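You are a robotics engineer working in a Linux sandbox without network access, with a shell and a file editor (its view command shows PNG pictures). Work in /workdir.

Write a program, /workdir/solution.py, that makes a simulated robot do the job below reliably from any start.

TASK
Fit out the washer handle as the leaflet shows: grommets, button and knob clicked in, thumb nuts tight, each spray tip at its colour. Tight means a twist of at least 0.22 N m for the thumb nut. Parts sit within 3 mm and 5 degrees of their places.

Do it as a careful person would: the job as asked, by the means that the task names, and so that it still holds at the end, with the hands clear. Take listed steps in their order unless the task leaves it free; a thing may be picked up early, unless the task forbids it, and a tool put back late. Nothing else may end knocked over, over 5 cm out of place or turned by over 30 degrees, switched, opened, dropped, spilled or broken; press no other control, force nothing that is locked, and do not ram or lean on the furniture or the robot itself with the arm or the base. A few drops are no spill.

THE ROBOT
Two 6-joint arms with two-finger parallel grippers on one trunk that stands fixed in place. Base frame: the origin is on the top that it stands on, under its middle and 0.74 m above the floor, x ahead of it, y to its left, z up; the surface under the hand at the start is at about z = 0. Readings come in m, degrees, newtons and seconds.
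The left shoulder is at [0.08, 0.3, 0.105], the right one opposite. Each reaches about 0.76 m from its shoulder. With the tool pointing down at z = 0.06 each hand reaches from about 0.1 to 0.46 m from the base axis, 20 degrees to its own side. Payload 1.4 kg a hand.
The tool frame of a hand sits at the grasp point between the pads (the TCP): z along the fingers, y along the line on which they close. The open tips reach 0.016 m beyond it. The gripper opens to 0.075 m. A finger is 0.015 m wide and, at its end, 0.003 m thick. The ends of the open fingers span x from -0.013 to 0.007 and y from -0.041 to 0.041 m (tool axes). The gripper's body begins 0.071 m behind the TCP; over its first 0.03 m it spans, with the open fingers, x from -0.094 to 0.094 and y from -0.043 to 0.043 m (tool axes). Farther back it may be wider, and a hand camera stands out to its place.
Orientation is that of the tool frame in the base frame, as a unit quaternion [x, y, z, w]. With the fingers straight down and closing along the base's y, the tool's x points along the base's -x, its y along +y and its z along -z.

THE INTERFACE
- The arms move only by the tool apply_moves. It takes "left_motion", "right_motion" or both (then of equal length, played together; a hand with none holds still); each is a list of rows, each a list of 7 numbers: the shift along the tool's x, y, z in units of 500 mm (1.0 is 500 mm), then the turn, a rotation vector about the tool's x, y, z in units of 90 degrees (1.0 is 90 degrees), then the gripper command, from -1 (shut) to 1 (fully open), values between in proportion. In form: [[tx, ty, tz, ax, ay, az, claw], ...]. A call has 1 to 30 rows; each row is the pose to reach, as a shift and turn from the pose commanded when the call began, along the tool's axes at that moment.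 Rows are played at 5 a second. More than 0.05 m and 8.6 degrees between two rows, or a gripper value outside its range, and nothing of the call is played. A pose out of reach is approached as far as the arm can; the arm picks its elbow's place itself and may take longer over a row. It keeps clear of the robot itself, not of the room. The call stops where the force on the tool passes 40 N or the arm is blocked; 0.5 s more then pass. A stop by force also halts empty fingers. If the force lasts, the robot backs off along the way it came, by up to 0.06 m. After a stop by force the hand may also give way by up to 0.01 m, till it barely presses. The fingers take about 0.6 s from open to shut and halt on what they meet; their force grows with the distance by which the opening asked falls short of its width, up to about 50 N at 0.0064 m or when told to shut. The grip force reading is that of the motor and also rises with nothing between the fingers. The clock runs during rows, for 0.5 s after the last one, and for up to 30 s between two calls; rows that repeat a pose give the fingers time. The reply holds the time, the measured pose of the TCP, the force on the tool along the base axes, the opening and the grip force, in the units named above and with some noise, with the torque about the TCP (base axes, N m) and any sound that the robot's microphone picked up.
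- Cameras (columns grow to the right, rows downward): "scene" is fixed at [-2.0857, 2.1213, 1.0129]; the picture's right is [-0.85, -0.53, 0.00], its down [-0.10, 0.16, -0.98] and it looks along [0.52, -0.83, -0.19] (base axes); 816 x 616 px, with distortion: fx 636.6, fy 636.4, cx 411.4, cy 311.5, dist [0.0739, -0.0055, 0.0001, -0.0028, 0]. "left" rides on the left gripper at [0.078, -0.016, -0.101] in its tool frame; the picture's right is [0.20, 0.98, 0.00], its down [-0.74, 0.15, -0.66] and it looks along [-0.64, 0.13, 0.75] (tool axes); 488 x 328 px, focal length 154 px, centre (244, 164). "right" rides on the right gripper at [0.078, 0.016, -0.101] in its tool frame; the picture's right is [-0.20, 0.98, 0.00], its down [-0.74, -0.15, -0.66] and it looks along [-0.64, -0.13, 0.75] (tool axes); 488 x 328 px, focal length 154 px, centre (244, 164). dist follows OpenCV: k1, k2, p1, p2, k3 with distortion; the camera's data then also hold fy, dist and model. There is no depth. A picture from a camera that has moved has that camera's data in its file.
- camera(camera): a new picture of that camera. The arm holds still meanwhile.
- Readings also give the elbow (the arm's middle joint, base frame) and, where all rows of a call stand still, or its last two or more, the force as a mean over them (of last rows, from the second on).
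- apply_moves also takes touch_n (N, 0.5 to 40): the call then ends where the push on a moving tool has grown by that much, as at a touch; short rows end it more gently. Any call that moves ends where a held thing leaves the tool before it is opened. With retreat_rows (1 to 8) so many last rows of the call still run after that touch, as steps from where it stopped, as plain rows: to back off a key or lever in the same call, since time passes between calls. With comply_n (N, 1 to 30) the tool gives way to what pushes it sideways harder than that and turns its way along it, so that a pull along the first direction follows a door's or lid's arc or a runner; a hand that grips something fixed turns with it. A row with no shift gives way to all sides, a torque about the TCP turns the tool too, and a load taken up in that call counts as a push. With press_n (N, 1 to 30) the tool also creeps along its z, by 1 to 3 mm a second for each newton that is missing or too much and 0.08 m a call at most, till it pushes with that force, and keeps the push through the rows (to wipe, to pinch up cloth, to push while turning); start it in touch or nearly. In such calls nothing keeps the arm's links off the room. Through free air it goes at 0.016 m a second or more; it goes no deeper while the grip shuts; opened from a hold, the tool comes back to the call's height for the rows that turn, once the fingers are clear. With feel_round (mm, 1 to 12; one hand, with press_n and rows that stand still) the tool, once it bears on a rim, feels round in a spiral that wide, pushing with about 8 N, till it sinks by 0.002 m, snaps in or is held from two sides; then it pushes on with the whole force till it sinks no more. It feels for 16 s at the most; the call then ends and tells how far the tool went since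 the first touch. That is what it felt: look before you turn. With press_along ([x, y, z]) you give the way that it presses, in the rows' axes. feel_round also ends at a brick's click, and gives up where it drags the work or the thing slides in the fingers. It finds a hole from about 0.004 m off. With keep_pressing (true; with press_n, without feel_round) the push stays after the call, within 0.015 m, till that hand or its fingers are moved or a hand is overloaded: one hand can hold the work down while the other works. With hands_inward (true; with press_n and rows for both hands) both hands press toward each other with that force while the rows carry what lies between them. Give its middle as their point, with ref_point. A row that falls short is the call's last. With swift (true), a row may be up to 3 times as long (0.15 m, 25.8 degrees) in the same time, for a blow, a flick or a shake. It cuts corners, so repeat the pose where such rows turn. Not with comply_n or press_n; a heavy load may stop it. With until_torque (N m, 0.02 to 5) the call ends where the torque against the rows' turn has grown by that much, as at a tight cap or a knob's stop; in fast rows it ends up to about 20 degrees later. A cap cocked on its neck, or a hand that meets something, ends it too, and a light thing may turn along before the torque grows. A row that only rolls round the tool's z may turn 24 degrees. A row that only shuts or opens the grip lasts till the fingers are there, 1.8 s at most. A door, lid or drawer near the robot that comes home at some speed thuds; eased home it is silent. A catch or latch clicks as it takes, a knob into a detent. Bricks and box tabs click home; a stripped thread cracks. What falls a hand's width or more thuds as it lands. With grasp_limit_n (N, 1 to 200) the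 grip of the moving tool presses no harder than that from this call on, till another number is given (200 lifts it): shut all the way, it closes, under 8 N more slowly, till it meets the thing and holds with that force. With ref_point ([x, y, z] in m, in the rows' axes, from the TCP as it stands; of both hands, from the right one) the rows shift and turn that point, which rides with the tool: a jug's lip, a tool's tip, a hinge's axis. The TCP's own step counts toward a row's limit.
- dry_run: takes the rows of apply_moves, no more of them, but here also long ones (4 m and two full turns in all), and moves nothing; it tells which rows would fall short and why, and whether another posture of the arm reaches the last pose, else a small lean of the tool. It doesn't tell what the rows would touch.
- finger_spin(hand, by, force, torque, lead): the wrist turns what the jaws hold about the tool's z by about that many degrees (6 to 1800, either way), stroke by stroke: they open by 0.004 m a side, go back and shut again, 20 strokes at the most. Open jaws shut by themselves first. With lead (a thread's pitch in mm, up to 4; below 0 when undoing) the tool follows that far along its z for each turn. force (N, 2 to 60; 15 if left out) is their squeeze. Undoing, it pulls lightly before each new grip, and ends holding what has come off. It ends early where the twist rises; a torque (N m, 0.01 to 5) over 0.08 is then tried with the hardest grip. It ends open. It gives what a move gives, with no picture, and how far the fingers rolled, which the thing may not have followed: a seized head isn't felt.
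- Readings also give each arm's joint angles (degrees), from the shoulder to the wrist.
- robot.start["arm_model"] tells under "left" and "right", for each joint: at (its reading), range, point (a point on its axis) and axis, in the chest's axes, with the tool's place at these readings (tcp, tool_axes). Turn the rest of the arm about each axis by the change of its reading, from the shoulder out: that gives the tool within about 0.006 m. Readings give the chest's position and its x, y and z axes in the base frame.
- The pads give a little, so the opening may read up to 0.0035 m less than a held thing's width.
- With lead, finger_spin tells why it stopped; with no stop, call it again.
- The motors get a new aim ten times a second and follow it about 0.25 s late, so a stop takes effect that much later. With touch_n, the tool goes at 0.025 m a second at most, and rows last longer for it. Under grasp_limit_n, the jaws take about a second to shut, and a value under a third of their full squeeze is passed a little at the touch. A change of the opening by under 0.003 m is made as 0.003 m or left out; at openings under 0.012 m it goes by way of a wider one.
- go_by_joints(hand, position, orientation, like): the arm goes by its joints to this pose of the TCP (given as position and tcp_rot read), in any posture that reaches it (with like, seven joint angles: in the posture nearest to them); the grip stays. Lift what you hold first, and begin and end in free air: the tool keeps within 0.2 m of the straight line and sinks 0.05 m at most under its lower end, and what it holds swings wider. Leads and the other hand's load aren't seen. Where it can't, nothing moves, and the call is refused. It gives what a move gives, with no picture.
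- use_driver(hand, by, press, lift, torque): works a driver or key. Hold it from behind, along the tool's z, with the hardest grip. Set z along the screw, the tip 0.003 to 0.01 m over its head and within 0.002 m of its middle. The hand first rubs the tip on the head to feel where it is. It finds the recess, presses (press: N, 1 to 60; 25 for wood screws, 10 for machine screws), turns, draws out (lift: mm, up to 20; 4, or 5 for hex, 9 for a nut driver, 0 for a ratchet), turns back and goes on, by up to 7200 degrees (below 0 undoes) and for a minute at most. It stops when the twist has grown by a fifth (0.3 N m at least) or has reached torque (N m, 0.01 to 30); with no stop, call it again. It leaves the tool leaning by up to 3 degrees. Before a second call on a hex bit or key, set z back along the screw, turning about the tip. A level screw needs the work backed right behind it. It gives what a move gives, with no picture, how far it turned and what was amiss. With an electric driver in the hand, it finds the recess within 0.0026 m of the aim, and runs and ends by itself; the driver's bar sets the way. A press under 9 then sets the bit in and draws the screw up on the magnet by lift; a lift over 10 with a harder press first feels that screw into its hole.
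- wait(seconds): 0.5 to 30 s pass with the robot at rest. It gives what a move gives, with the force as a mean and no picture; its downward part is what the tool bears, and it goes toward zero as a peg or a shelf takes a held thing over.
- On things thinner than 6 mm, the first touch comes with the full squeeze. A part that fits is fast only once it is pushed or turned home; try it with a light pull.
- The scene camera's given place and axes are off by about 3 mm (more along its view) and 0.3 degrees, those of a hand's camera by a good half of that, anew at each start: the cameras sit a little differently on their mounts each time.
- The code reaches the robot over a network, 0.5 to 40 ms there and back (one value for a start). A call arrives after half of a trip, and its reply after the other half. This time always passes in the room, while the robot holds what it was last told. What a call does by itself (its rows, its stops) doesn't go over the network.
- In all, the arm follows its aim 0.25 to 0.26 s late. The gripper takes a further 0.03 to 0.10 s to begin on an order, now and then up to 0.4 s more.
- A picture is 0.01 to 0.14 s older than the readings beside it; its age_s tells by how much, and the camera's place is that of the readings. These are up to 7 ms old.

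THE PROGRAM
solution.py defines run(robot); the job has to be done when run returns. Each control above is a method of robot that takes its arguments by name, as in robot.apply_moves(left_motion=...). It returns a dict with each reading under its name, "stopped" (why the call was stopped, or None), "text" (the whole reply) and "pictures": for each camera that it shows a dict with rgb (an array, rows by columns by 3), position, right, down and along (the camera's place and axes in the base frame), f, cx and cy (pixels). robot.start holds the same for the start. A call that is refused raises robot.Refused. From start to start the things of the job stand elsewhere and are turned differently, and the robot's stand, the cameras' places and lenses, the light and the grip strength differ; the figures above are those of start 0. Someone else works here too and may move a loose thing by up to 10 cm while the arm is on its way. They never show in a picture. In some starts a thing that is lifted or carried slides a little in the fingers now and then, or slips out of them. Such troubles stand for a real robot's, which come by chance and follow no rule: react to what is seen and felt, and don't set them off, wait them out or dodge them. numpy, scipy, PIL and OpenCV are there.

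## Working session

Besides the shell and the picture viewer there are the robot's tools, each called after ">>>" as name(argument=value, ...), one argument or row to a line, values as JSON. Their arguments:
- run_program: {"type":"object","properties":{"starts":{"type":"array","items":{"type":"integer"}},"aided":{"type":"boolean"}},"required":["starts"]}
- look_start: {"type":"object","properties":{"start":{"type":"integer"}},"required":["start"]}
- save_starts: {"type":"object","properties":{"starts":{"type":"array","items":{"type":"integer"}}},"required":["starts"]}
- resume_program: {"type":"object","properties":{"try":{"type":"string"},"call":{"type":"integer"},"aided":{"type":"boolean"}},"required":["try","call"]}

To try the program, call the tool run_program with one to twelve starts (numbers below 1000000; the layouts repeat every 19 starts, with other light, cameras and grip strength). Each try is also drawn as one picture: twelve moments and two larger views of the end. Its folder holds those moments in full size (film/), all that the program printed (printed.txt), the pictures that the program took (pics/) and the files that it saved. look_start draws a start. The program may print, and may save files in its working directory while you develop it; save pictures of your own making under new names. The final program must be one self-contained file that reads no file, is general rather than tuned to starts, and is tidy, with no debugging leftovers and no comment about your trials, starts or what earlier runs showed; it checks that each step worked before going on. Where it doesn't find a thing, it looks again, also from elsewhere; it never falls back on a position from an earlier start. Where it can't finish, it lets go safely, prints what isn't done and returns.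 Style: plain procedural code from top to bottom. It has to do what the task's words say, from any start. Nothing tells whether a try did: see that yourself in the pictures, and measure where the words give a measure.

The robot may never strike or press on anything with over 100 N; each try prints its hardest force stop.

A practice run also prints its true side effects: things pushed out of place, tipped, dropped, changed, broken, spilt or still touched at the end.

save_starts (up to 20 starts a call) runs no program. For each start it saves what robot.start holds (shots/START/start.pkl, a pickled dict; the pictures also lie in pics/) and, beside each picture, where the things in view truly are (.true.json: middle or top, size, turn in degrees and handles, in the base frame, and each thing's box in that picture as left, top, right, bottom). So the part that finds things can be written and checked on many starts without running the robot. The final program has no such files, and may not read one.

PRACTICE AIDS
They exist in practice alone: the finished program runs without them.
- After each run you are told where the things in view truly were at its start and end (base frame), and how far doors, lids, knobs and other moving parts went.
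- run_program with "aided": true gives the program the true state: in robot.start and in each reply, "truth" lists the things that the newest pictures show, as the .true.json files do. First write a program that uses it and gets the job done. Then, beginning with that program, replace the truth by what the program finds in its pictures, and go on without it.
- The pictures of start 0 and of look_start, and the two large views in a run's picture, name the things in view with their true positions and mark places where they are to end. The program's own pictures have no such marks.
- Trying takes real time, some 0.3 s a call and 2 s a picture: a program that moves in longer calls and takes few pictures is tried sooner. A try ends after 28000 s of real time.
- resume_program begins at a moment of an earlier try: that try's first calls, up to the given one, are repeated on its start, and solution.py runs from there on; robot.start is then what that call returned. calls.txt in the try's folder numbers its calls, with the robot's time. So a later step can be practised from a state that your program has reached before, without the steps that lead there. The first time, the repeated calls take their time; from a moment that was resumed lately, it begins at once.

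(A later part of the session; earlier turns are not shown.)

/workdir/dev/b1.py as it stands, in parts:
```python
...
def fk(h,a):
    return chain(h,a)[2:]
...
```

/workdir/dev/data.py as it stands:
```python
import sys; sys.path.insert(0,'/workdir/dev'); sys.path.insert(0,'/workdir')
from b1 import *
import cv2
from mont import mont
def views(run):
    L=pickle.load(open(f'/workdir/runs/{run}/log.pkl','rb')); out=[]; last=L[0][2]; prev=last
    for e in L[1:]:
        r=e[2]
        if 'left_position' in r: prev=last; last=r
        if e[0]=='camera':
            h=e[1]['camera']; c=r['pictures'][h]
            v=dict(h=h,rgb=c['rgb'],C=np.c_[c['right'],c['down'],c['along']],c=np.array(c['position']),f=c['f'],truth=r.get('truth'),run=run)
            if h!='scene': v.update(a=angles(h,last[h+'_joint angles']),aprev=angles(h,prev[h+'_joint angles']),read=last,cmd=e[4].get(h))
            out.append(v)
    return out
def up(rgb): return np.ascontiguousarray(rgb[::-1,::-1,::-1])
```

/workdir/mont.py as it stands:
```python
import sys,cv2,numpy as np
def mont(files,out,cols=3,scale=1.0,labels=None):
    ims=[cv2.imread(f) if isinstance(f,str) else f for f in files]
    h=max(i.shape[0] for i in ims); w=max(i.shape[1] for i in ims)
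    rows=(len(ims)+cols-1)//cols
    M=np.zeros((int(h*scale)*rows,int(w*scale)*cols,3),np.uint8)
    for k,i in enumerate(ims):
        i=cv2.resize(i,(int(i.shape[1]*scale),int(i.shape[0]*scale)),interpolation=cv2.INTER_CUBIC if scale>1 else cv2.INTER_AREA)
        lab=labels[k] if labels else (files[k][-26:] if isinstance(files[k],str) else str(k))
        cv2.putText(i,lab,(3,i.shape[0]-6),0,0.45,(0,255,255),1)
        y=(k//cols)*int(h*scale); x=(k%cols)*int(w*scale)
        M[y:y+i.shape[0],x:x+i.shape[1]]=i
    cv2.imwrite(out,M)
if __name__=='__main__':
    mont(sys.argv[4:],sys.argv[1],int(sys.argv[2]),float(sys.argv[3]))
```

View /tmp/m.png

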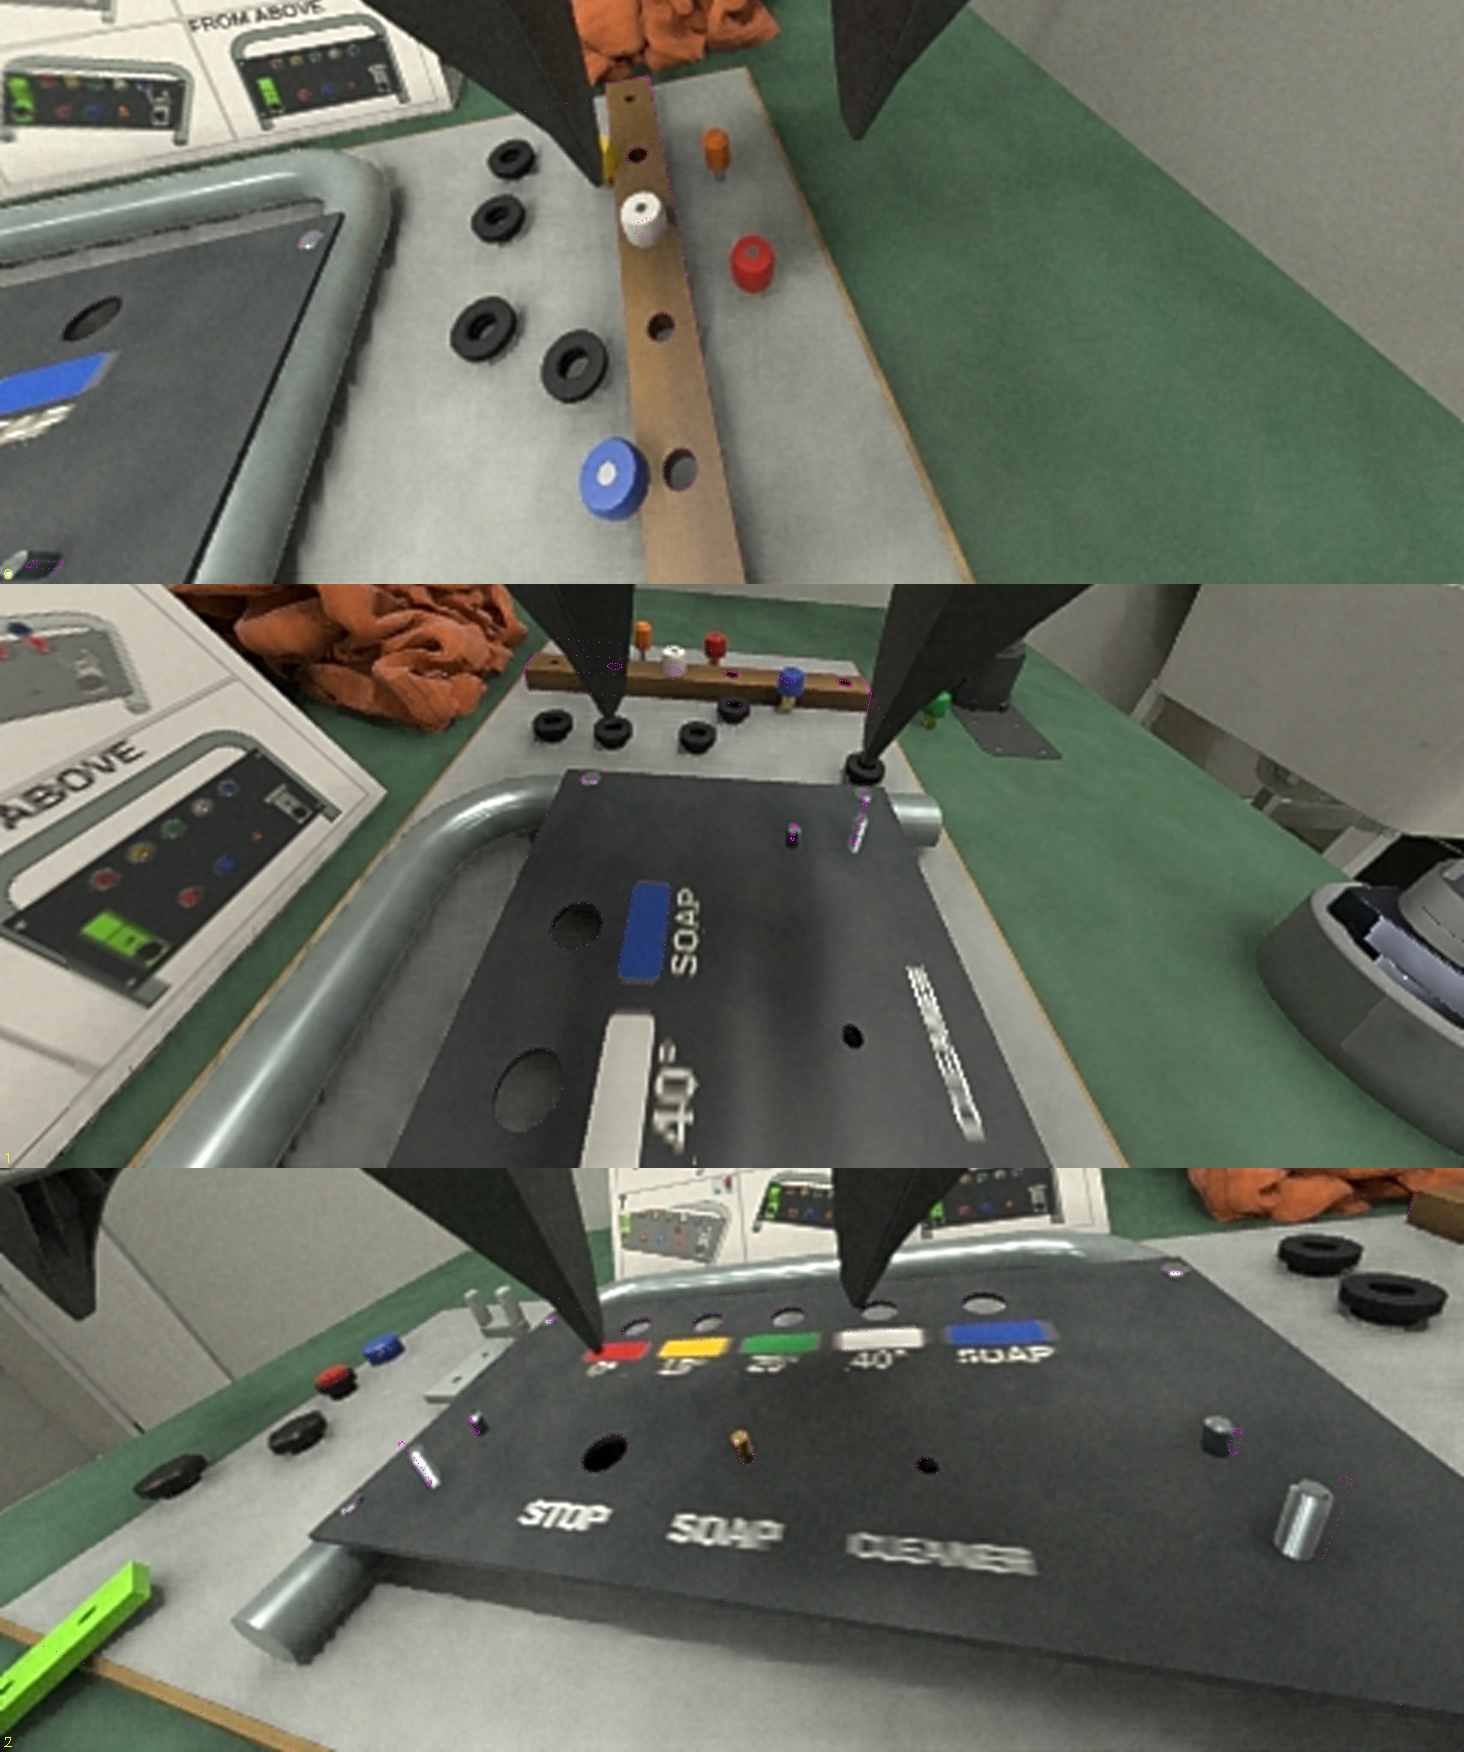

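```bash
mkdir -p /workdir/src; cd /workdir
cat > src/p1_core.py <<'E'
"""Fit out the washer handle as its leaflet shows.

All places are in the work frame: its origin lies on the bench under the middle of the handle's panel,
x points from the robot to the handle's grip, z up. Each arm calibrates itself against the panel and
the board in every picture that its hand camera takes.
"""
import itertools
from types import SimpleNamespace as Record

import cv2
import numpy as np
from scipy.spatial.transform import Rotation

cv2.setNumThreads(1)
DEG = np.pi / 180
UP = np.array([0.0, 0.0, 1.0])
job = Record()

# ---------------------------------------------------------------- geometry


def rot_x(a):
    c, s = np.cos(a), np.sin(a)
    return np.array([[1, 0, 0], [0, c, -s], [0, s, c]])


def rot_y(a):
    c, s = np.cos(a), np.sin(a)
    return np.array([[c, 0, s], [0, 1, 0], [-s, 0, c]])


def rot_z(a):
    c, s = np.cos(a), np.sin(a)
    return np.array([[c, -s, 0], [s, c, 0], [0, 0, 1]])


def turn(vector):
    return cv2.Rodrigues(np.asarray(vector, float))[0]


def turn_of(matrix):
    return Rotation.from_matrix(matrix).as_rotvec()


def norm(v):
    return np.sqrt(np.sum(np.square(v), axis=-1))


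def unit(v):
    return v / (norm(v)[..., None] + 1e-12)


def cross(a, b):
    a, b = np.asarray(a), np.asarray(b)
    return a[..., [1, 2, 0]] * b[..., [2, 0, 1]] - a[..., [2, 0, 1]] * b[..., [1, 2, 0]]


def wrap(a):
    return (a + np.pi) % (2 * np.pi) - np.pi


def frame(position, rotation=None):
    T = np.eye(4)
    T[:3, 3] = position
    if rotation is not None:
        T[:3, :3] = rotation
    return T


def inverse(T):
    return frame(-T[:3, :3].T @ T[:3, 3], T[:3, :3].T)


def apply(T, points):
    return np.asarray(points, float) @ T[:3, :3].T + T[:3, 3]


def shifted(T, shift):
    return frame(T[:3, 3] + shift, T[:3, :3])


def nudged(T, step):
    """T shifted by step[:3] and turned about its own origin by step[3:], both in the outer frame."""
    return frame(T[:3, 3] + step[:3], turn(step[3:]) @ T[:3, :3])


def step_between(A, B):
    return np.r_[B[:3, 3] - A[:3, 3], turn_of(B[:3, :3] @ A[:3, :3].T)]


def aligning(a, b):
    """The shortest turn that takes direction a to direction b."""
    axis = cross(a, b)
    if norm(axis) < 1e-9:
        axis = cross(a, [0.6, 0.64, 0.48]) * 1e-9
    return turn(unit(axis * 1e6) * np.arctan2(norm(cross(a, b)), np.dot(a, b)))


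FINGERS_DOWN = np.diag([-1.0, 1.0, -1.0])


def tool_axes(heading, pitch=0.0, roll=0.0):
    """Fingers down, the camera facing the heading; with a pitch the fingertips point ahead."""
    return rot_z(heading) @ rot_y(-pitch) @ rot_x(roll) @ FINGERS_DOWN


# ---------------------------------------------------------------- the arms' kinematics

UPPER_ARM, FOREARM, WRIST_LINK = 0.264, np.array([0.245, 0.0, 0.06]), 0.074
HAND_LINK = np.array([-0.044, 0.0, -0.1663])
JOINT_LOW = np.array([-145, -86, -66, -176, -86, -116]) * DEG
JOINT_HIGH = np.array([145, 116, 83.5, -3.5, 86, 116]) * DEG
STIFFNESS = np.array([80.0, 80.0, 80.0, 10.0, 10.0, 10.0])
FRICTION = np.array([0.25, 0.75, 0.6, 0.45, 0.6, 0.55]) * DEG
BACKLASH = np.array([0.12, 0.04, 0.0, 0.03, 0.08, 0.08]) * DEG
LINK_WEIGHT = np.array([0.0, 1.4, 1.0, 0.45, 0.4, 0.6]) * 9.81

# An arm's calibration: base shift and turn, joint zeros, camera shift and turn, and sag per N m.
BASE, ZEROS, MOUNT, SAG = slice(0, 6), slice(6, 12), slice(12, 18), slice(18, 24)
MODEL_MEAN = np.r_[np.zeros(18), np.array([0, 0.045, 0.12, 0.6, 1.2, 0]) * DEG]
MODEL_SPREAD = np.r_[0.3, 0.3, 0.008, np.array([0.25, 0.3, 10, 0.3, 0.7, 1.0, 2.5, 1.5, 2.5]) * DEG,
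                     [0.0016] * 3, [0.15 * DEG] * 3, np.array([0.001, 0.03, 0.1, 0.5, 1.0, 0.001]) * DEG]


def chain(side, q):
    """The joints' points and axes and the tool's pose in the robot's base frame."""
    R0 = rot_z(q[0])
    R1, R2, R3 = R0 @ rot_y(q[1]), R0 @ rot_y(q[1] + q[2]), R0 @ rot_y(q[1] + q[2] + q[3])
    R5 = R3 @ rot_x(q[4]) @ rot_z(q[5])
    foot = np.array([0.06, 0.3 * side, 0.105])
    shoulder = foot + 0.02 * R0[:, 0]
    elbow = shoulder + UPPER_ARM * R1[:, 2]
    wrist = elbow + R2 @ FOREARM
    hand = wrist - WRIST_LINK * R3[:, 2]
    points = np.array([foot, shoulder, elbow, wrist, hand, hand])
    axes = np.array([UP, R0[:, 1], R0[:, 1], R0[:, 1], R3[:, 0], R5[:, 2]])
    return points, axes, frame(hand + R5 @ HAND_LINK, R5 @ FINGERS_DOWN)


def solve_joints(side, T):
    """The joint angles for tool poses (..., 4, 4) in the base frame; NaN where out of reach."""
    R = T[..., :3, :3] @ FINGERS_DOWN
    w = T[..., :3, 3] - R @ HAND_LINK - [0.06, 0.3 * side, 0.105]
    q0 = np.arctan2(w[..., 1], w[..., 0])
    c, s = np.cos(q0)[..., None], np.sin(q0)[..., None]
    ahead, across = c * R[..., 0, :] + s * R[..., 1, :], c * R[..., 1, :] - s * R[..., 0, :]
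    pitch = np.arctan2(ahead[..., 2], R[..., 2, 2])
    x = norm(w[..., :2]) - 0.02 + WRIST_LINK * np.sin(pitch)
    z = w[..., 2] + WRIST_LINK * np.cos(pitch)
    a, b, d = UPPER_ARM, norm(FOREARM), np.hypot(x, z)
    with np.errstate(invalid="ignore"):
        q1 = np.arctan2(x, z) - np.arccos((a * a + d * d - b * b) / (2 * a * d))
        q2 = np.pi - np.arccos((a * a + b * b - d * d) / (2 * a * b)) - np.arctan2(FOREARM[0], FOREARM[2])
    q4 = np.arcsin(np.clip(-across[..., 2], -1, 1))
    return np.stack([q0, q1, q2, pitch - q1 - q2, q4, np.arctan2(across[..., 0], across[..., 1])], -1)


def weight_torque(side, q):
    points, axes, tool = chain(side, q)
    middles = np.vstack([(points[:5] + points[1:]) / 2, apply(tool, [-0.04, 0, -0.1])])
    weight = np.cumsum(LINK_WEIGHT[::-1])[::-1]
    moment = np.cumsum((middles * LINK_WEIGHT[:, None])[::-1], 0)[::-1] - points * weight[:, None]
    return np.sum(cross(moment, -UP) * axes, 1)


def base_frame(model):
    return frame(model[:3], turn(model[3:6]))


def true_chain(arm, q, lag, model=None, torque=None):
    """As chain, but for the calibrated arm and in the work frame."""
    model = arm.model if model is None else model
    torque = weight_torque(arm.side, q) if torque is None else torque
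    points, axes, tool = chain(arm.side, q + model[ZEROS] + model[SAG] * torque - lag)
    base = base_frame(model)
    return apply(base, points), axes @ base[:3, :3].T, base @ tool


def tool_pose(arm):
    """Where the tool is now: by the calibrated joints, corrected by the last picture."""
    return arm.fix @ true_chain(arm, arm.q, arm.lag)[2]


def rough_joints(arm, T):
    torque = np.array([0, 6.0, 5.0, 0.2, 0, 0])
    return solve_joints(arm.side, inverse(base_frame(arm.model)) @ T) - arm.model[ZEROS] - arm.model[SAG] * torque


def joints_for(arm, T):
    q = solve_joints(arm.side, inverse(arm.fix @ base_frame(arm.model)) @ T) - arm.model[ZEROS]
    return q - arm.model[SAG] * weight_torque(arm.side, q)


def joint_room(q):
    """The least distance of any joint from its limit; negative where the pose is out of reach."""
    return np.nan_to_num(np.minimum(q - JOINT_LOW, JOINT_HIGH - q).min(-1), nan=-1.0)


def jacobian(arm, q, point):
    points, axes, _ = true_chain(arm, q, 0.0)
    return np.vstack([cross(axes, point - points).T, axes.T])


def camera_mount(arm, model=None):
    return nudged(arm.mount, (arm.model if model is None else model)[MOUNT])


def camera_model(arm, q, lag, torque, model):
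    """The hand camera's pose and how it changes with each number of the calibration."""
    points, axes, tool = true_chain(arm, q, lag, model, torque)
    camera = tool @ camera_mount(arm, model)
    eye = camera[:3, 3]
    J = np.zeros((6, 24))
    J[:, BASE] = np.eye(6)
    J[:3, 3:6] = cross(np.eye(3), eye - model[:3]).T
    J[:, ZEROS] = np.vstack([cross(axes, eye - points).T, axes.T])
    J[:3, 12:15] = J[3:, 15:18] = tool[:3, :3]
    J[:, SAG] = J[:, ZEROS] * torque
    return camera, J


def calibrate(arm, rounds=1):
    """Fit the arm's calibration to all camera poses that its pictures have given."""
    for _ in range(rounds):
        H = np.diag(arm.spread ** -2.0)
        g = H @ (arm.mean - arm.model)
        for q, lag, torque, seen, weight in arm.sightings:
            camera, J = camera_model(arm, q, lag, torque, arm.model)
            miss = step_between(camera, seen)
            if rounds == 1:
                weight = weight / max(1.0, miss @ weight @ miss / 15)
            H += J.T @ weight @ J
            g += J.T @ weight @ miss
        arm.doubt = np.linalg.inv(H)
        arm.model = arm.model + arm.doubt @ g


# ---------------------------------------------------------------- moving

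OPEN_WIDTH = 0.075


def take_readings(reply):
    for arm in job.arms:
        j, s = np.array(reply[arm.name + "_joint angles"]), arm.side
        q = np.array([-s * j[0], j[1], j[3] - 90, j[4] - 90, s * (j[5] - 90), s * j[6]]) * DEG
        points, axes, tool = chain(s, q)
        J = cross(axes, tool[:3, 3] - points).T
        q += np.linalg.solve(J.T @ J + 0.02 * np.eye(6), J.T @ (reply[arm.name + "_position"] - tool[:3, 3]))
        if arm.q is not None:
            arm.lag = np.clip(arm.lag + q - arm.q, -BACKLASH, BACKLASH)
        arm.q = q
        arm.width = reply[arm.name + "_gripper_width"]
        arm.force = np.array(reply[arm.name + "_ft_force"])
    job.reply = reply
    return reply


def anchor(arm):
    """Command the pose that the arm stands in, so that the commanded pose is known again."""
    arm.aim = np.clip(arm.q, JOINT_LOW, JOINT_HIGH)
    T = chain(arm.side, arm.aim)[2]
    take_readings(job.robot.go_by_joints(hand=arm.name, position=T[:3, 3].tolist(),
                                         orientation=Rotation.from_matrix(T[:3, :3]).as_quat().tolist(),
                                         like=list(job.reply[arm.name + "_joint angles"])))
    arm.anchored = True


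def play(arm, aims, width=None, **options):
    """Send joint aims as rows. Gives whether all of them were played."""
    if width is not None:
        arm.claw = float(np.clip(2 * width / OPEN_WIDTH - 1, -1, 1))
    fine, last = [], arm.aim
    for aim in np.clip(aims, JOINT_LOW - DEG, JOINT_HIGH + DEG):
        step = step_between(chain(arm.side, last)[2], chain(arm.side, aim)[2])
        count = int(max(norm(step[:3]) / 0.047, norm(step[3:]) / (8 * DEG))) + 1
        fine += [last + (aim - last) * (k + 1) / count for k in range(count)]
        last = aim
    job.heard = ""
    for first in range(0, len(fine), 30):
        start = inverse(chain(arm.side, arm.aim)[2])
        poses = [start @ chain(arm.side, aim)[2] for aim in fine[first:first + 30]]
        rows = [np.r_[T[:3, 3] / 0.5, turn_of(T[:3, :3]) / (np.pi / 2), arm.claw].tolist() for T in poses]
        reply = take_readings(job.robot.apply_moves(**{arm.name + "_motion": rows}, **options))
        job.heard += reply["text"]
        if reply["stopped"]:
            arm.aim, arm.anchored = arm.q.copy(), False
            return False
        arm.aim = fine[first:first + 30][-1]
    return True


def with_friction(arm, path):
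    """Aims that lead each joint by its friction, so that the joints themselves follow the path."""
    aims, last = [], arm.q
    lead, lag = np.clip(arm.aim - arm.q, -arm.friction, arm.friction), arm.lag
    for q in path:
        moving = np.abs(q - last) > 0.1 * DEG
        lead = np.where(moving, np.sign(q - last) * arm.friction, lead)
        lag = np.where(moving, np.sign(q - last) * BACKLASH, lag)
        last = np.where(moving, q, last)
        aims.append(q + lead + lag)
    return aims


def line(A, B, stride=0.035, sweep=6.5 * DEG):
    step = step_between(A, B)
    count = int(max(norm(step[:3]) / stride, norm(step[3:]) / sweep)) + 1
    return [nudged(A, step * (k + 1) / count) for k in range(count)]


def follow(arm, poses, width=None, rest=1, **options):
    path = [q for q in (joints_for(arm, T) for T in poses) if not np.isnan(q).any()]
    if not path:
        return False
    aims = with_friction(arm, path)
    done = play(arm, aims + aims[-1:] * rest, width, **options)
    return done and len(path) == len(poses)


def move_straight(arm, goal, stride=0.02, **options):
    return follow(arm, line(tool_pose(arm), goal, stride), **options)


def set_grip(arm, width, rows=2, **options):
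    return play(arm, [arm.aim] * rows, width, **options)


def adjust(arm, change):
    """Turn the joints by small angles, taking up their friction and backlash first."""
    way = np.sign(change)
    lead = arm.aim - arm.q
    lead = np.where(lead * way > 0.8 * arm.friction, lead, way * arm.friction * 0.9)
    aim = np.where(change != 0, arm.q + change + lead + way * BACKLASH - arm.lag, arm.aim)
    before = arm.q
    done = play(arm, [aim, aim])
    slid = (change != 0) & ((arm.q - before) * way > 0.15 * DEG)
    measured = np.clip((arm.aim - arm.q) * way, 0.4 * FRICTION, 1.7 * FRICTION)
    arm.friction = np.where(slid & done, 0.75 * arm.friction + 0.25 * measured, arm.friction)
    return done


def settle(arm, goal, point=(0, 0, 0), across=0.0006, height=0.002, lean=1.5 * DEG, tries=5):
    """Bring a point of the tool to its place in the goal pose; the wrist does the last millimetres."""
    for attempt in range(tries + 1):
        pose = tool_pose(arm)
        miss = apply(goal, point) - apply(pose, point)
        twist = step_between(pose, goal)[3:]
        coarse = abs(miss[2]) > height or norm(twist) > lean or norm(miss[:2]) > 0.005
        if not coarse and norm(miss[:2]) < across:
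            return True
        if attempt == tries:
            return False
        J = jacobian(arm, arm.q, apply(pose, point))
        if coarse and (attempt < 3 or norm(miss) > 0.005):
            change = np.linalg.solve(J.T @ J + 1e-5 * np.eye(6), J.T @ np.r_[miss, twist])
            change[np.abs(change) < np.array([0.1, 0.15, 0.15, 0.1, 0.1, 0.3]) * DEG] = 0
        else:
            change = np.zeros(6)
            change[3:5] = np.linalg.solve(J[:2, 3:5].T @ J[:2, 3:5] + 2e-4 * np.eye(2), J[:2, 3:5].T @ miss[:2])
            change[np.abs(change) < 0.06 * DEG] = 0
        if not change.any() or not adjust(arm, np.clip(change, -5 * DEG, 5 * DEG)):
            return False


E
cat > src/p2_scene.py <<'E'
# ---------------------------------------------------------------- shapes and their edges


def box(x0, x1, y0, y1, z0, z1, paint=None):
    return Record(kind="box", low=np.array([x0, y0, z0]), high=np.array([x1, y1, z1]), paint=paint)


def drum(radius, z0, z1, paint=None, x=0.0, y=0.0):
    return Record(kind="drum", at=np.array([x, y]), radius=radius, z0=z0, z1=z1, paint=paint)


def segment(a, b, gap):
    a, b = np.array(a, float), np.array(b, float)
    count = max(1, int(norm(b - a) / gap))
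    along = (np.arange(count)[:, None] + 0.5) / count
    return np.hstack([a + along * (b - a), np.tile(unit(b - a), (count, 1))])


def circle(x, y, z, radius, gap):
    t = np.linspace(0, 2 * np.pi, max(8, int(6.3 * radius / gap)), endpoint=False)
    return np.c_[x + radius * np.cos(t), y + radius * np.sin(t), z + 0 * t, -np.sin(t), np.cos(t), 0 * t]


def rectangle(x0, x1, y0, y1, z, gap, inset=0.0):
    return np.vstack([segment([x, y0 + inset, z], [x, y1 - inset, z], gap) for x in (x0, x1)]
                     + [segment([x0 + inset, y, z], [x1 - inset, y, z], gap) for y in (y0, y1)])


def ray_spans(solid, starts, ways, shrink=0.0):
    """Where rays enter and leave a solid, in multiples of their ways; a miss enters after it leaves."""
    ways = np.where(np.abs(ways) < 1e-9, 1e-9, ways)
    if solid.kind == "box":
        a, b = (solid.low + shrink - starts) / ways, (solid.high - shrink - starts) / ways
        return np.minimum(a, b).max(-1), np.maximum(a, b).min(-1)
    flat, d = starts[..., :2] - solid.at, ways[..., :2]
    dd, fd = np.sum(d * d, -1), np.sum(flat * d, -1)
    square = fd * fd - dd * (np.sum(flat * flat, -1) - (solid.radius - shrink) ** 2)
    root = np.sqrt(np.maximum(square, 0))
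    a, b = (solid.z0 + shrink - starts[..., 2]) / ways[..., 2], (solid.z1 - shrink - starts[..., 2]) / ways[..., 2]
    enter = np.maximum((-fd - root) / dd, np.minimum(a, b))
    return enter, np.where(square > 0, np.minimum((root - fd) / dd, np.maximum(a, b)), enter - 1)


def hidden(points, eye, solids, shrink=0.0002):
    covered = np.zeros(len(points), bool)
    for solid in solids:
        enter, leave = ray_spans(solid, points, eye - points, shrink)
        covered |= (leave > np.maximum(enter, 0)) & (enter < 1)
    return covered


# ---------------------------------------------------------------- the handle on its board

BOARD_Z, RACK_Z, PANEL_Z = 0.012, 0.032, 0.0462
TIP_COLOURS = ["red", "yellow", "green", "white", "blue"]
TIP_HOLES = [np.array([0.06, 0.1 - 0.05 * k]) for k in range(5)]
BUTTON_HOLE, SPINDLE, CLEANER_HOLE = np.array([-0.04, 0.065]), np.array([-0.04, 0.0]), np.array([-0.04, -0.065])
STUD_X, PIN_X, STUD_Y = -0.062, -0.030, 0.145
RACK_HOLES = [np.array([-0.105 + 0.05 * k, -0.34]) for k in range(5)]
LABEL_X = 0.0334

BOARD = box(-0.14, 0.18, -0.43, 0.43, 0, BOARD_Z)
RACK = box(-0.125, 0.165, -0.355, -0.325, BOARD_Z, RACK_Z)
PANEL = box(-0.09, 0.09, -0.19, 0.19, PANEL_Z - 0.004, PANEL_Z)
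TUBES = [box(-0.12, 0.15, s * 0.19 - 0.016, s * 0.19 + 0.016, BOARD_Z, 0.04) for s in (-1, 1)]
TUBES.append(box(0.133, 0.167, -0.19, 0.19, BOARD_Z, 0.04))
FIXTURE = [BOARD, RACK, PANEL] + TUBES

FIXTURE_EDGES = np.vstack(
    [rectangle(-0.09, 0.09, -0.19, 0.19, PANEL_Z, 0.008, 0.004),
     circle(*BUTTON_HOLE, PANEL_Z, 0.0102, 0.003), circle(*CLEANER_HOLE, PANEL_Z, 0.0033, 0.002),
     rectangle(-0.137, 0.177, -0.427, 0.427, BOARD_Z, 0.012, 0.004),
     rectangle(-0.125, 0.165, -0.355, -0.325, RACK_Z, 0.008, 0.002)]
    + [circle(*hole, PANEL_Z, 0.0095, 0.004) for hole in TIP_HOLES]
    + [circle(*hole, RACK_Z, 0.006, 0.004) for hole in RACK_HOLES]
    + [rectangle(LABEL_X - 0.0079, LABEL_X + 0.0079, y - 0.0204, y + 0.0204, PANEL_Z + 0.0005, 0.003, 0.003)
       for _, y in TIP_HOLES])

# ---------------------------------------------------------------- pictures

POSE_NOISE = np.diag(np.r_[[0.0006] * 3, [0.15 * DEG] * 3] ** 2)


def project(view, points):
    local = (points - view.pose[:3, 3]) @ view.pose[:3, :3]
    return local[..., :2] / np.maximum(local[..., 2:], 1e-3) * view.f + view.centre, local[..., 2]


def sample(image, pixels, how=cv2.INTER_LINEAR):
    pixels = pixels.astype(np.float32)
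    return cv2.remap(image, pixels[..., 0], pixels[..., 1], how)


def in_sight(view, pixels, depth):
    """Whether pixels lie in the picture and are not covered by the hand."""
    height, width = view.free.shape
    u, v = np.clip(pixels[..., 0], 0, width - 1), np.clip(pixels[..., 1], 0, height - 1)
    return (depth > 0.02) & view.free[np.rint(v).astype(int), np.rint(u).astype(int)]


def find_edges(view, edges, reach):
    """Search the picture across each model edge. Gives the edges found, their pixels, normals and weights."""
    pixels, depth = project(view, edges[:, :3])
    keep = np.flatnonzero(in_sight(view, pixels, depth))
    if not len(keep):
        return keep, np.zeros((0, 2)), np.zeros((0, 2)), np.zeros(0)
    pixels = pixels[keep]
    along = unit(project(view, edges[keep, :3] + 1e-4 * edges[keep, 3:])[0] - pixels)
    normals = along[:, ::-1] * [-1, 1]
    offsets = np.arange(-reach - 1, reach + 1.01, 0.5)
    grid = pixels[:, None] + offsets[:, None] * normals[:, None]
    profile = sum(sample(view.image, grid + k * along[:, None], cv2.INTER_CUBIC) for k in (-0.5, 0.5)) / 2
    slope, offsets = norm(profile[:, 2:] - profile[:, :-2]), offsets[2:-2]
    left, mid, right = slope[:, :-2], slope[:, 1:-1], slope[:, 2:]
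    score = np.where((mid >= left) & (mid >= right), np.sqrt(mid) * np.exp(-(offsets / reach) ** 2 * 0.6), 0)
    best = (np.arange(len(keep)), score.argmax(1))
    offset = offsets[best[1]] + 0.25 * (left - right)[best] / np.minimum((left - 2 * mid + right)[best], -1e-6)
    weights = np.where((score[best] > 0) & (mid[best] > 7), np.minimum(mid[best] / 22, 1), 0)
    return keep, pixels + normals * offset[:, None], normals, weights


def edge_misses(view, points, pixels, normals):
    """How far the found edges lie from the points, and how a shift of each point changes that."""
    at, depth = project(view, points)
    gradient = np.c_[normals * view.f, -np.sum(normals * (at - view.centre), 1)] / depth[:, None]
    return np.sum((pixels - at) * normals, 1), gradient @ view.pose[:3, :3].T


def fit_camera(view, start, doubt, reaches):
    """Fit the camera's pose to the fixture's edges. Gives the fit's weight, its hits and their share."""
    expected, prior = view.pose, np.linalg.inv(doubt)
    view.pose, eye = start, start[:3, 3]
    edges = FIXTURE_EDGES[norm(FIXTURE_EDGES[:, :3] - eye) < 0.5]
    edges = edges[~hidden(edges[:, :3], eye, FIXTURE + job.mounted)]
    for reach in reaches:
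        keep, pixels, normals, weights = find_edges(view, edges, reach)
        points = edges[keep, :3]
        for _ in range(3):
            miss, gradient = edge_misses(view, points, pixels, normals)
            J = -np.hstack([gradient, cross(points - view.pose[:3, 3], gradient)])
            w = weights / (1 + (miss / (0.22 * reach)) ** 2) ** 2 / (0.4 * reach) ** 2
            H = J.T @ (J * w[:, None])
            step = np.linalg.solve(H + prior, J.T @ (w * miss) + prior @ step_between(view.pose, expected))
            view.pose = nudged(view.pose, step)
    hits = np.sum((np.abs(miss) < 0.6) & (weights > 0))
    return H, hits, hits / max(len(keep), 1)


def snapshot(arm):
    """A picture of the arm's camera, placed where the calibration expects it."""
    picture = job.robot.camera(camera=arm.name)["pictures"][arm.name]
    read = frame(picture["position"], np.c_[picture["right"], picture["down"], picture["along"]])
    q = solve_joints(arm.side, read @ inverse(arm.mount))
    if not np.isnan(q).any():
        arm.lag, arm.q = np.clip(arm.lag + q - arm.q, -BACKLASH, BACKLASH), q
    view = Record(arm=arm, image=picture["rgb"].astype(np.float32), f=picture["f"], q=arm.q, lag=arm.lag,
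                  centre=np.array([picture["cx"], picture["cy"]]) - 0.5, width=arm.width,
                  torque=weight_torque(arm.side, arm.q), weight=None)
    view.free = free_of_hand(view)
    expect_camera(view)
    return view


def expect_camera(view):
    view.pose, J = camera_model(view.arm, view.q, view.lag, view.torque, view.arm.model)
    view.doubt = J @ view.arm.doubt @ J.T + POSE_NOISE


def learn_from(view, weight):
    arm = view.arm
    weight = weight @ np.linalg.inv(np.eye(6) + POSE_NOISE @ weight)
    joined = np.linalg.solve(weight + 1e-3 * np.linalg.inv(view.doubt), np.linalg.inv(view.doubt))
    arm.sightings.append((view.q, view.lag, view.torque, view.pose, weight))
    if len(arm.sightings) > 60:
        del arm.sightings[14 + len(job.views) % 30]
    calibrate(arm, 3 if len(arm.sightings) < 6 else 1)


def look(arm, learn=True):
    """Take a picture, find the camera's pose in it and correct the arm's calibration by that."""
    view = snapshot(arm)
    expected = view.pose
    blur = np.sqrt(np.trace(view.doubt[:3, :3]) / 0.16 ** 2 + np.trace(view.doubt[3:, 3:])) * view.f
    reaches = [r for r in (9, 6, 4) if r < 2.2 * blur] + [3, 2, 1.5]
    weight, hits, share = fit_camera(view, expected, view.doubt * 2, reaches)
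    view.fitted = hits > 25 and share > 0.4
    if not view.fitted:
        view.pose = expected
    elif learn:
        learn_from(view, weight)
    arm.fix = view.pose @ inverse(camera_model(arm, view.q, view.lag, view.torque, arm.model)[0])
    job.views.append(view)
    return view


def top_view(view, xs, ys, z):
    grid = np.stack(np.broadcast_arrays(xs[:, None], ys[None, :], z), -1)
    pixels, depth = project(view, grid)
    return np.where(in_sight(view, pixels, depth)[..., None], sample(view.image, pixels), np.float32(70))


def find_panel(arm):
    """Find the panel by its row of coloured labels, with no calibration to go by."""
    view = snapshot(arm)
    cell, expected, best = 0.002, view.pose, (0.0, None)
    pattern = np.full((20, 136, 3), 62, np.float32)
    for k, colour in enumerate([(50, 80, 180), (220, 220, 220), (50, 140, 60), (220, 185, 30), (180, 35, 35)]):
        pattern[6:14, 8 + 25 * k:28 + 25 * k] = colour
    xs, ys = np.arange(-0.2, 0.3, cell), np.arange(-0.5, 0.5, cell)
    for heading, rise in itertools.product(np.arange(-14, 15, 2) * DEG, (-0.02, 0, 0.02)):
        view.pose = frame([0, 0, rise], rot_z(heading)) @ expected
        match = cv2.matchTemplate(top_view(view, xs, ys, PANEL_Z), pattern, cv2.TM_CCOEFF_NORMED)
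        _, score, _, (column, row) = cv2.minMaxLoc(np.nan_to_num(match))
        if score > best[0]:
            best = score, shifted(view.pose, [LABEL_X - xs[row] - 9.5 * cell, -ys[column] - 67.5 * cell, 0])
    if best[0] < 0.55:
        return False
    fits, labels = [], frame([LABEL_X, 0, PANEL_Z])
    for tilt in np.arange(-8, 9, 2) * DEG:
        view.pose = expected
        start = labels @ frame([0, 0, 0], rot_y(tilt)) @ inverse(labels) @ best[1]
        fits.append((*fit_camera(view, start, view.doubt, (5, 5, 4, 3, 2, 1.5)), view.pose))
    weight, hits, share, view.pose = max(fits, key=lambda fit: fit[1])
    if hits < 150 or share < 0.55:
        return False
    learn_from(view, weight)
    calibrate(arm, 3)
    return True


def make_arm(name, side):
    start, picture = job.robot.start, job.robot.start["pictures"][name]
    right, along = unit(np.array([0.2025 * side, 0.9793, 0])), unit(np.array([-0.6437, 0.1331 * side, 0.7536]))
    right = unit(right - along * (right @ along))
    mean = MODEL_MEAN.copy()
    mean[:2] = [-0.3, -0.1]
    return Record(name=name, side=side, q=None, aim=None, lag=np.zeros(6), claw=1.0, anchored=False,
                  friction=FRICTION.copy(), fix=np.eye(4), mean=mean, model=mean.copy(), spread=MODEL_SPREAD.copy(),
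                  doubt=np.diag(MODEL_SPREAD ** 2), sightings=[], held=None,
                  mount=frame([0.078, -0.0161 * side, -0.1013], np.c_[right, cross(along, right), along]))


E
cd dev; python3 -c "
from data import *
V=views('005_start0')+views('005_start1')+views('005_start3')+views('005_start8')
import err
for h in ('left','right'):
    Cm,cm=err.mount(h); X=[];Y=[]
    for v in V:
        if v['h']==h:
            p,R=fk(h,v['a']); X.append(R.T@(v['c']-v['read'][h+'_position'])); Y.append(R.T@v['C'])
    print(np.median(X,0).round(5),np.mean(Y,0).T.round(5))
"
```

```text
[ 0.0778 -0.0163 -0.101 ] [[ 0.2025  0.9793  0.0002]
 [-0.7384  0.1528 -0.6568]
 [-0.6433  0.1328  0.754 ]]
[ 0.0777  0.0162 -0.1014] [[-0.2032  0.9791  0.0005]
 [-0.7386 -0.1529 -0.6565]
 [-0.6428 -0.1337  0.7543]]
```

```bash
cd /workdir; ls; ls dev src runs; wc -l src/*.py dev/*.py
```

```text
dev
mont.py
pics
runs
shots
show_truth.py
solution.py
src
start0
dev:
__pycache__
b1.py
ba.pkl
ba.py
ba2.pkl
ba2.py
ba3.py
base0.py
data.py
e1.py
e2.py
e3.py
err.py
fr.py
fr2.py
fr3.py
k1.py
kin0.py
rect.py
shp.py

runs:
002_start1
003_start1
004_start1
005_start0
005_start1
005_start3
005_start8
006_start1

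src:
p1_core.py
p2_scene.py
  365 src/p1_core.py
  242 src/p2_scene.py
   81 dev/b1.py
  105 dev/ba.py
   29 dev/ba2.py
   33 dev/ba3.py
   24 dev/base0.py
   16 dev/data.py
   13 dev/e1.py
   32 dev/e2.py
   28 dev/e3.py
   34 dev/err.py
   17 dev/fr.py
   15 dev/fr2.py
   16 dev/fr3.py
   29 dev/k1.py
   37 dev/kin0.py
   13 dev/rect.py
   41 dev/shp.py
 1170 total
```

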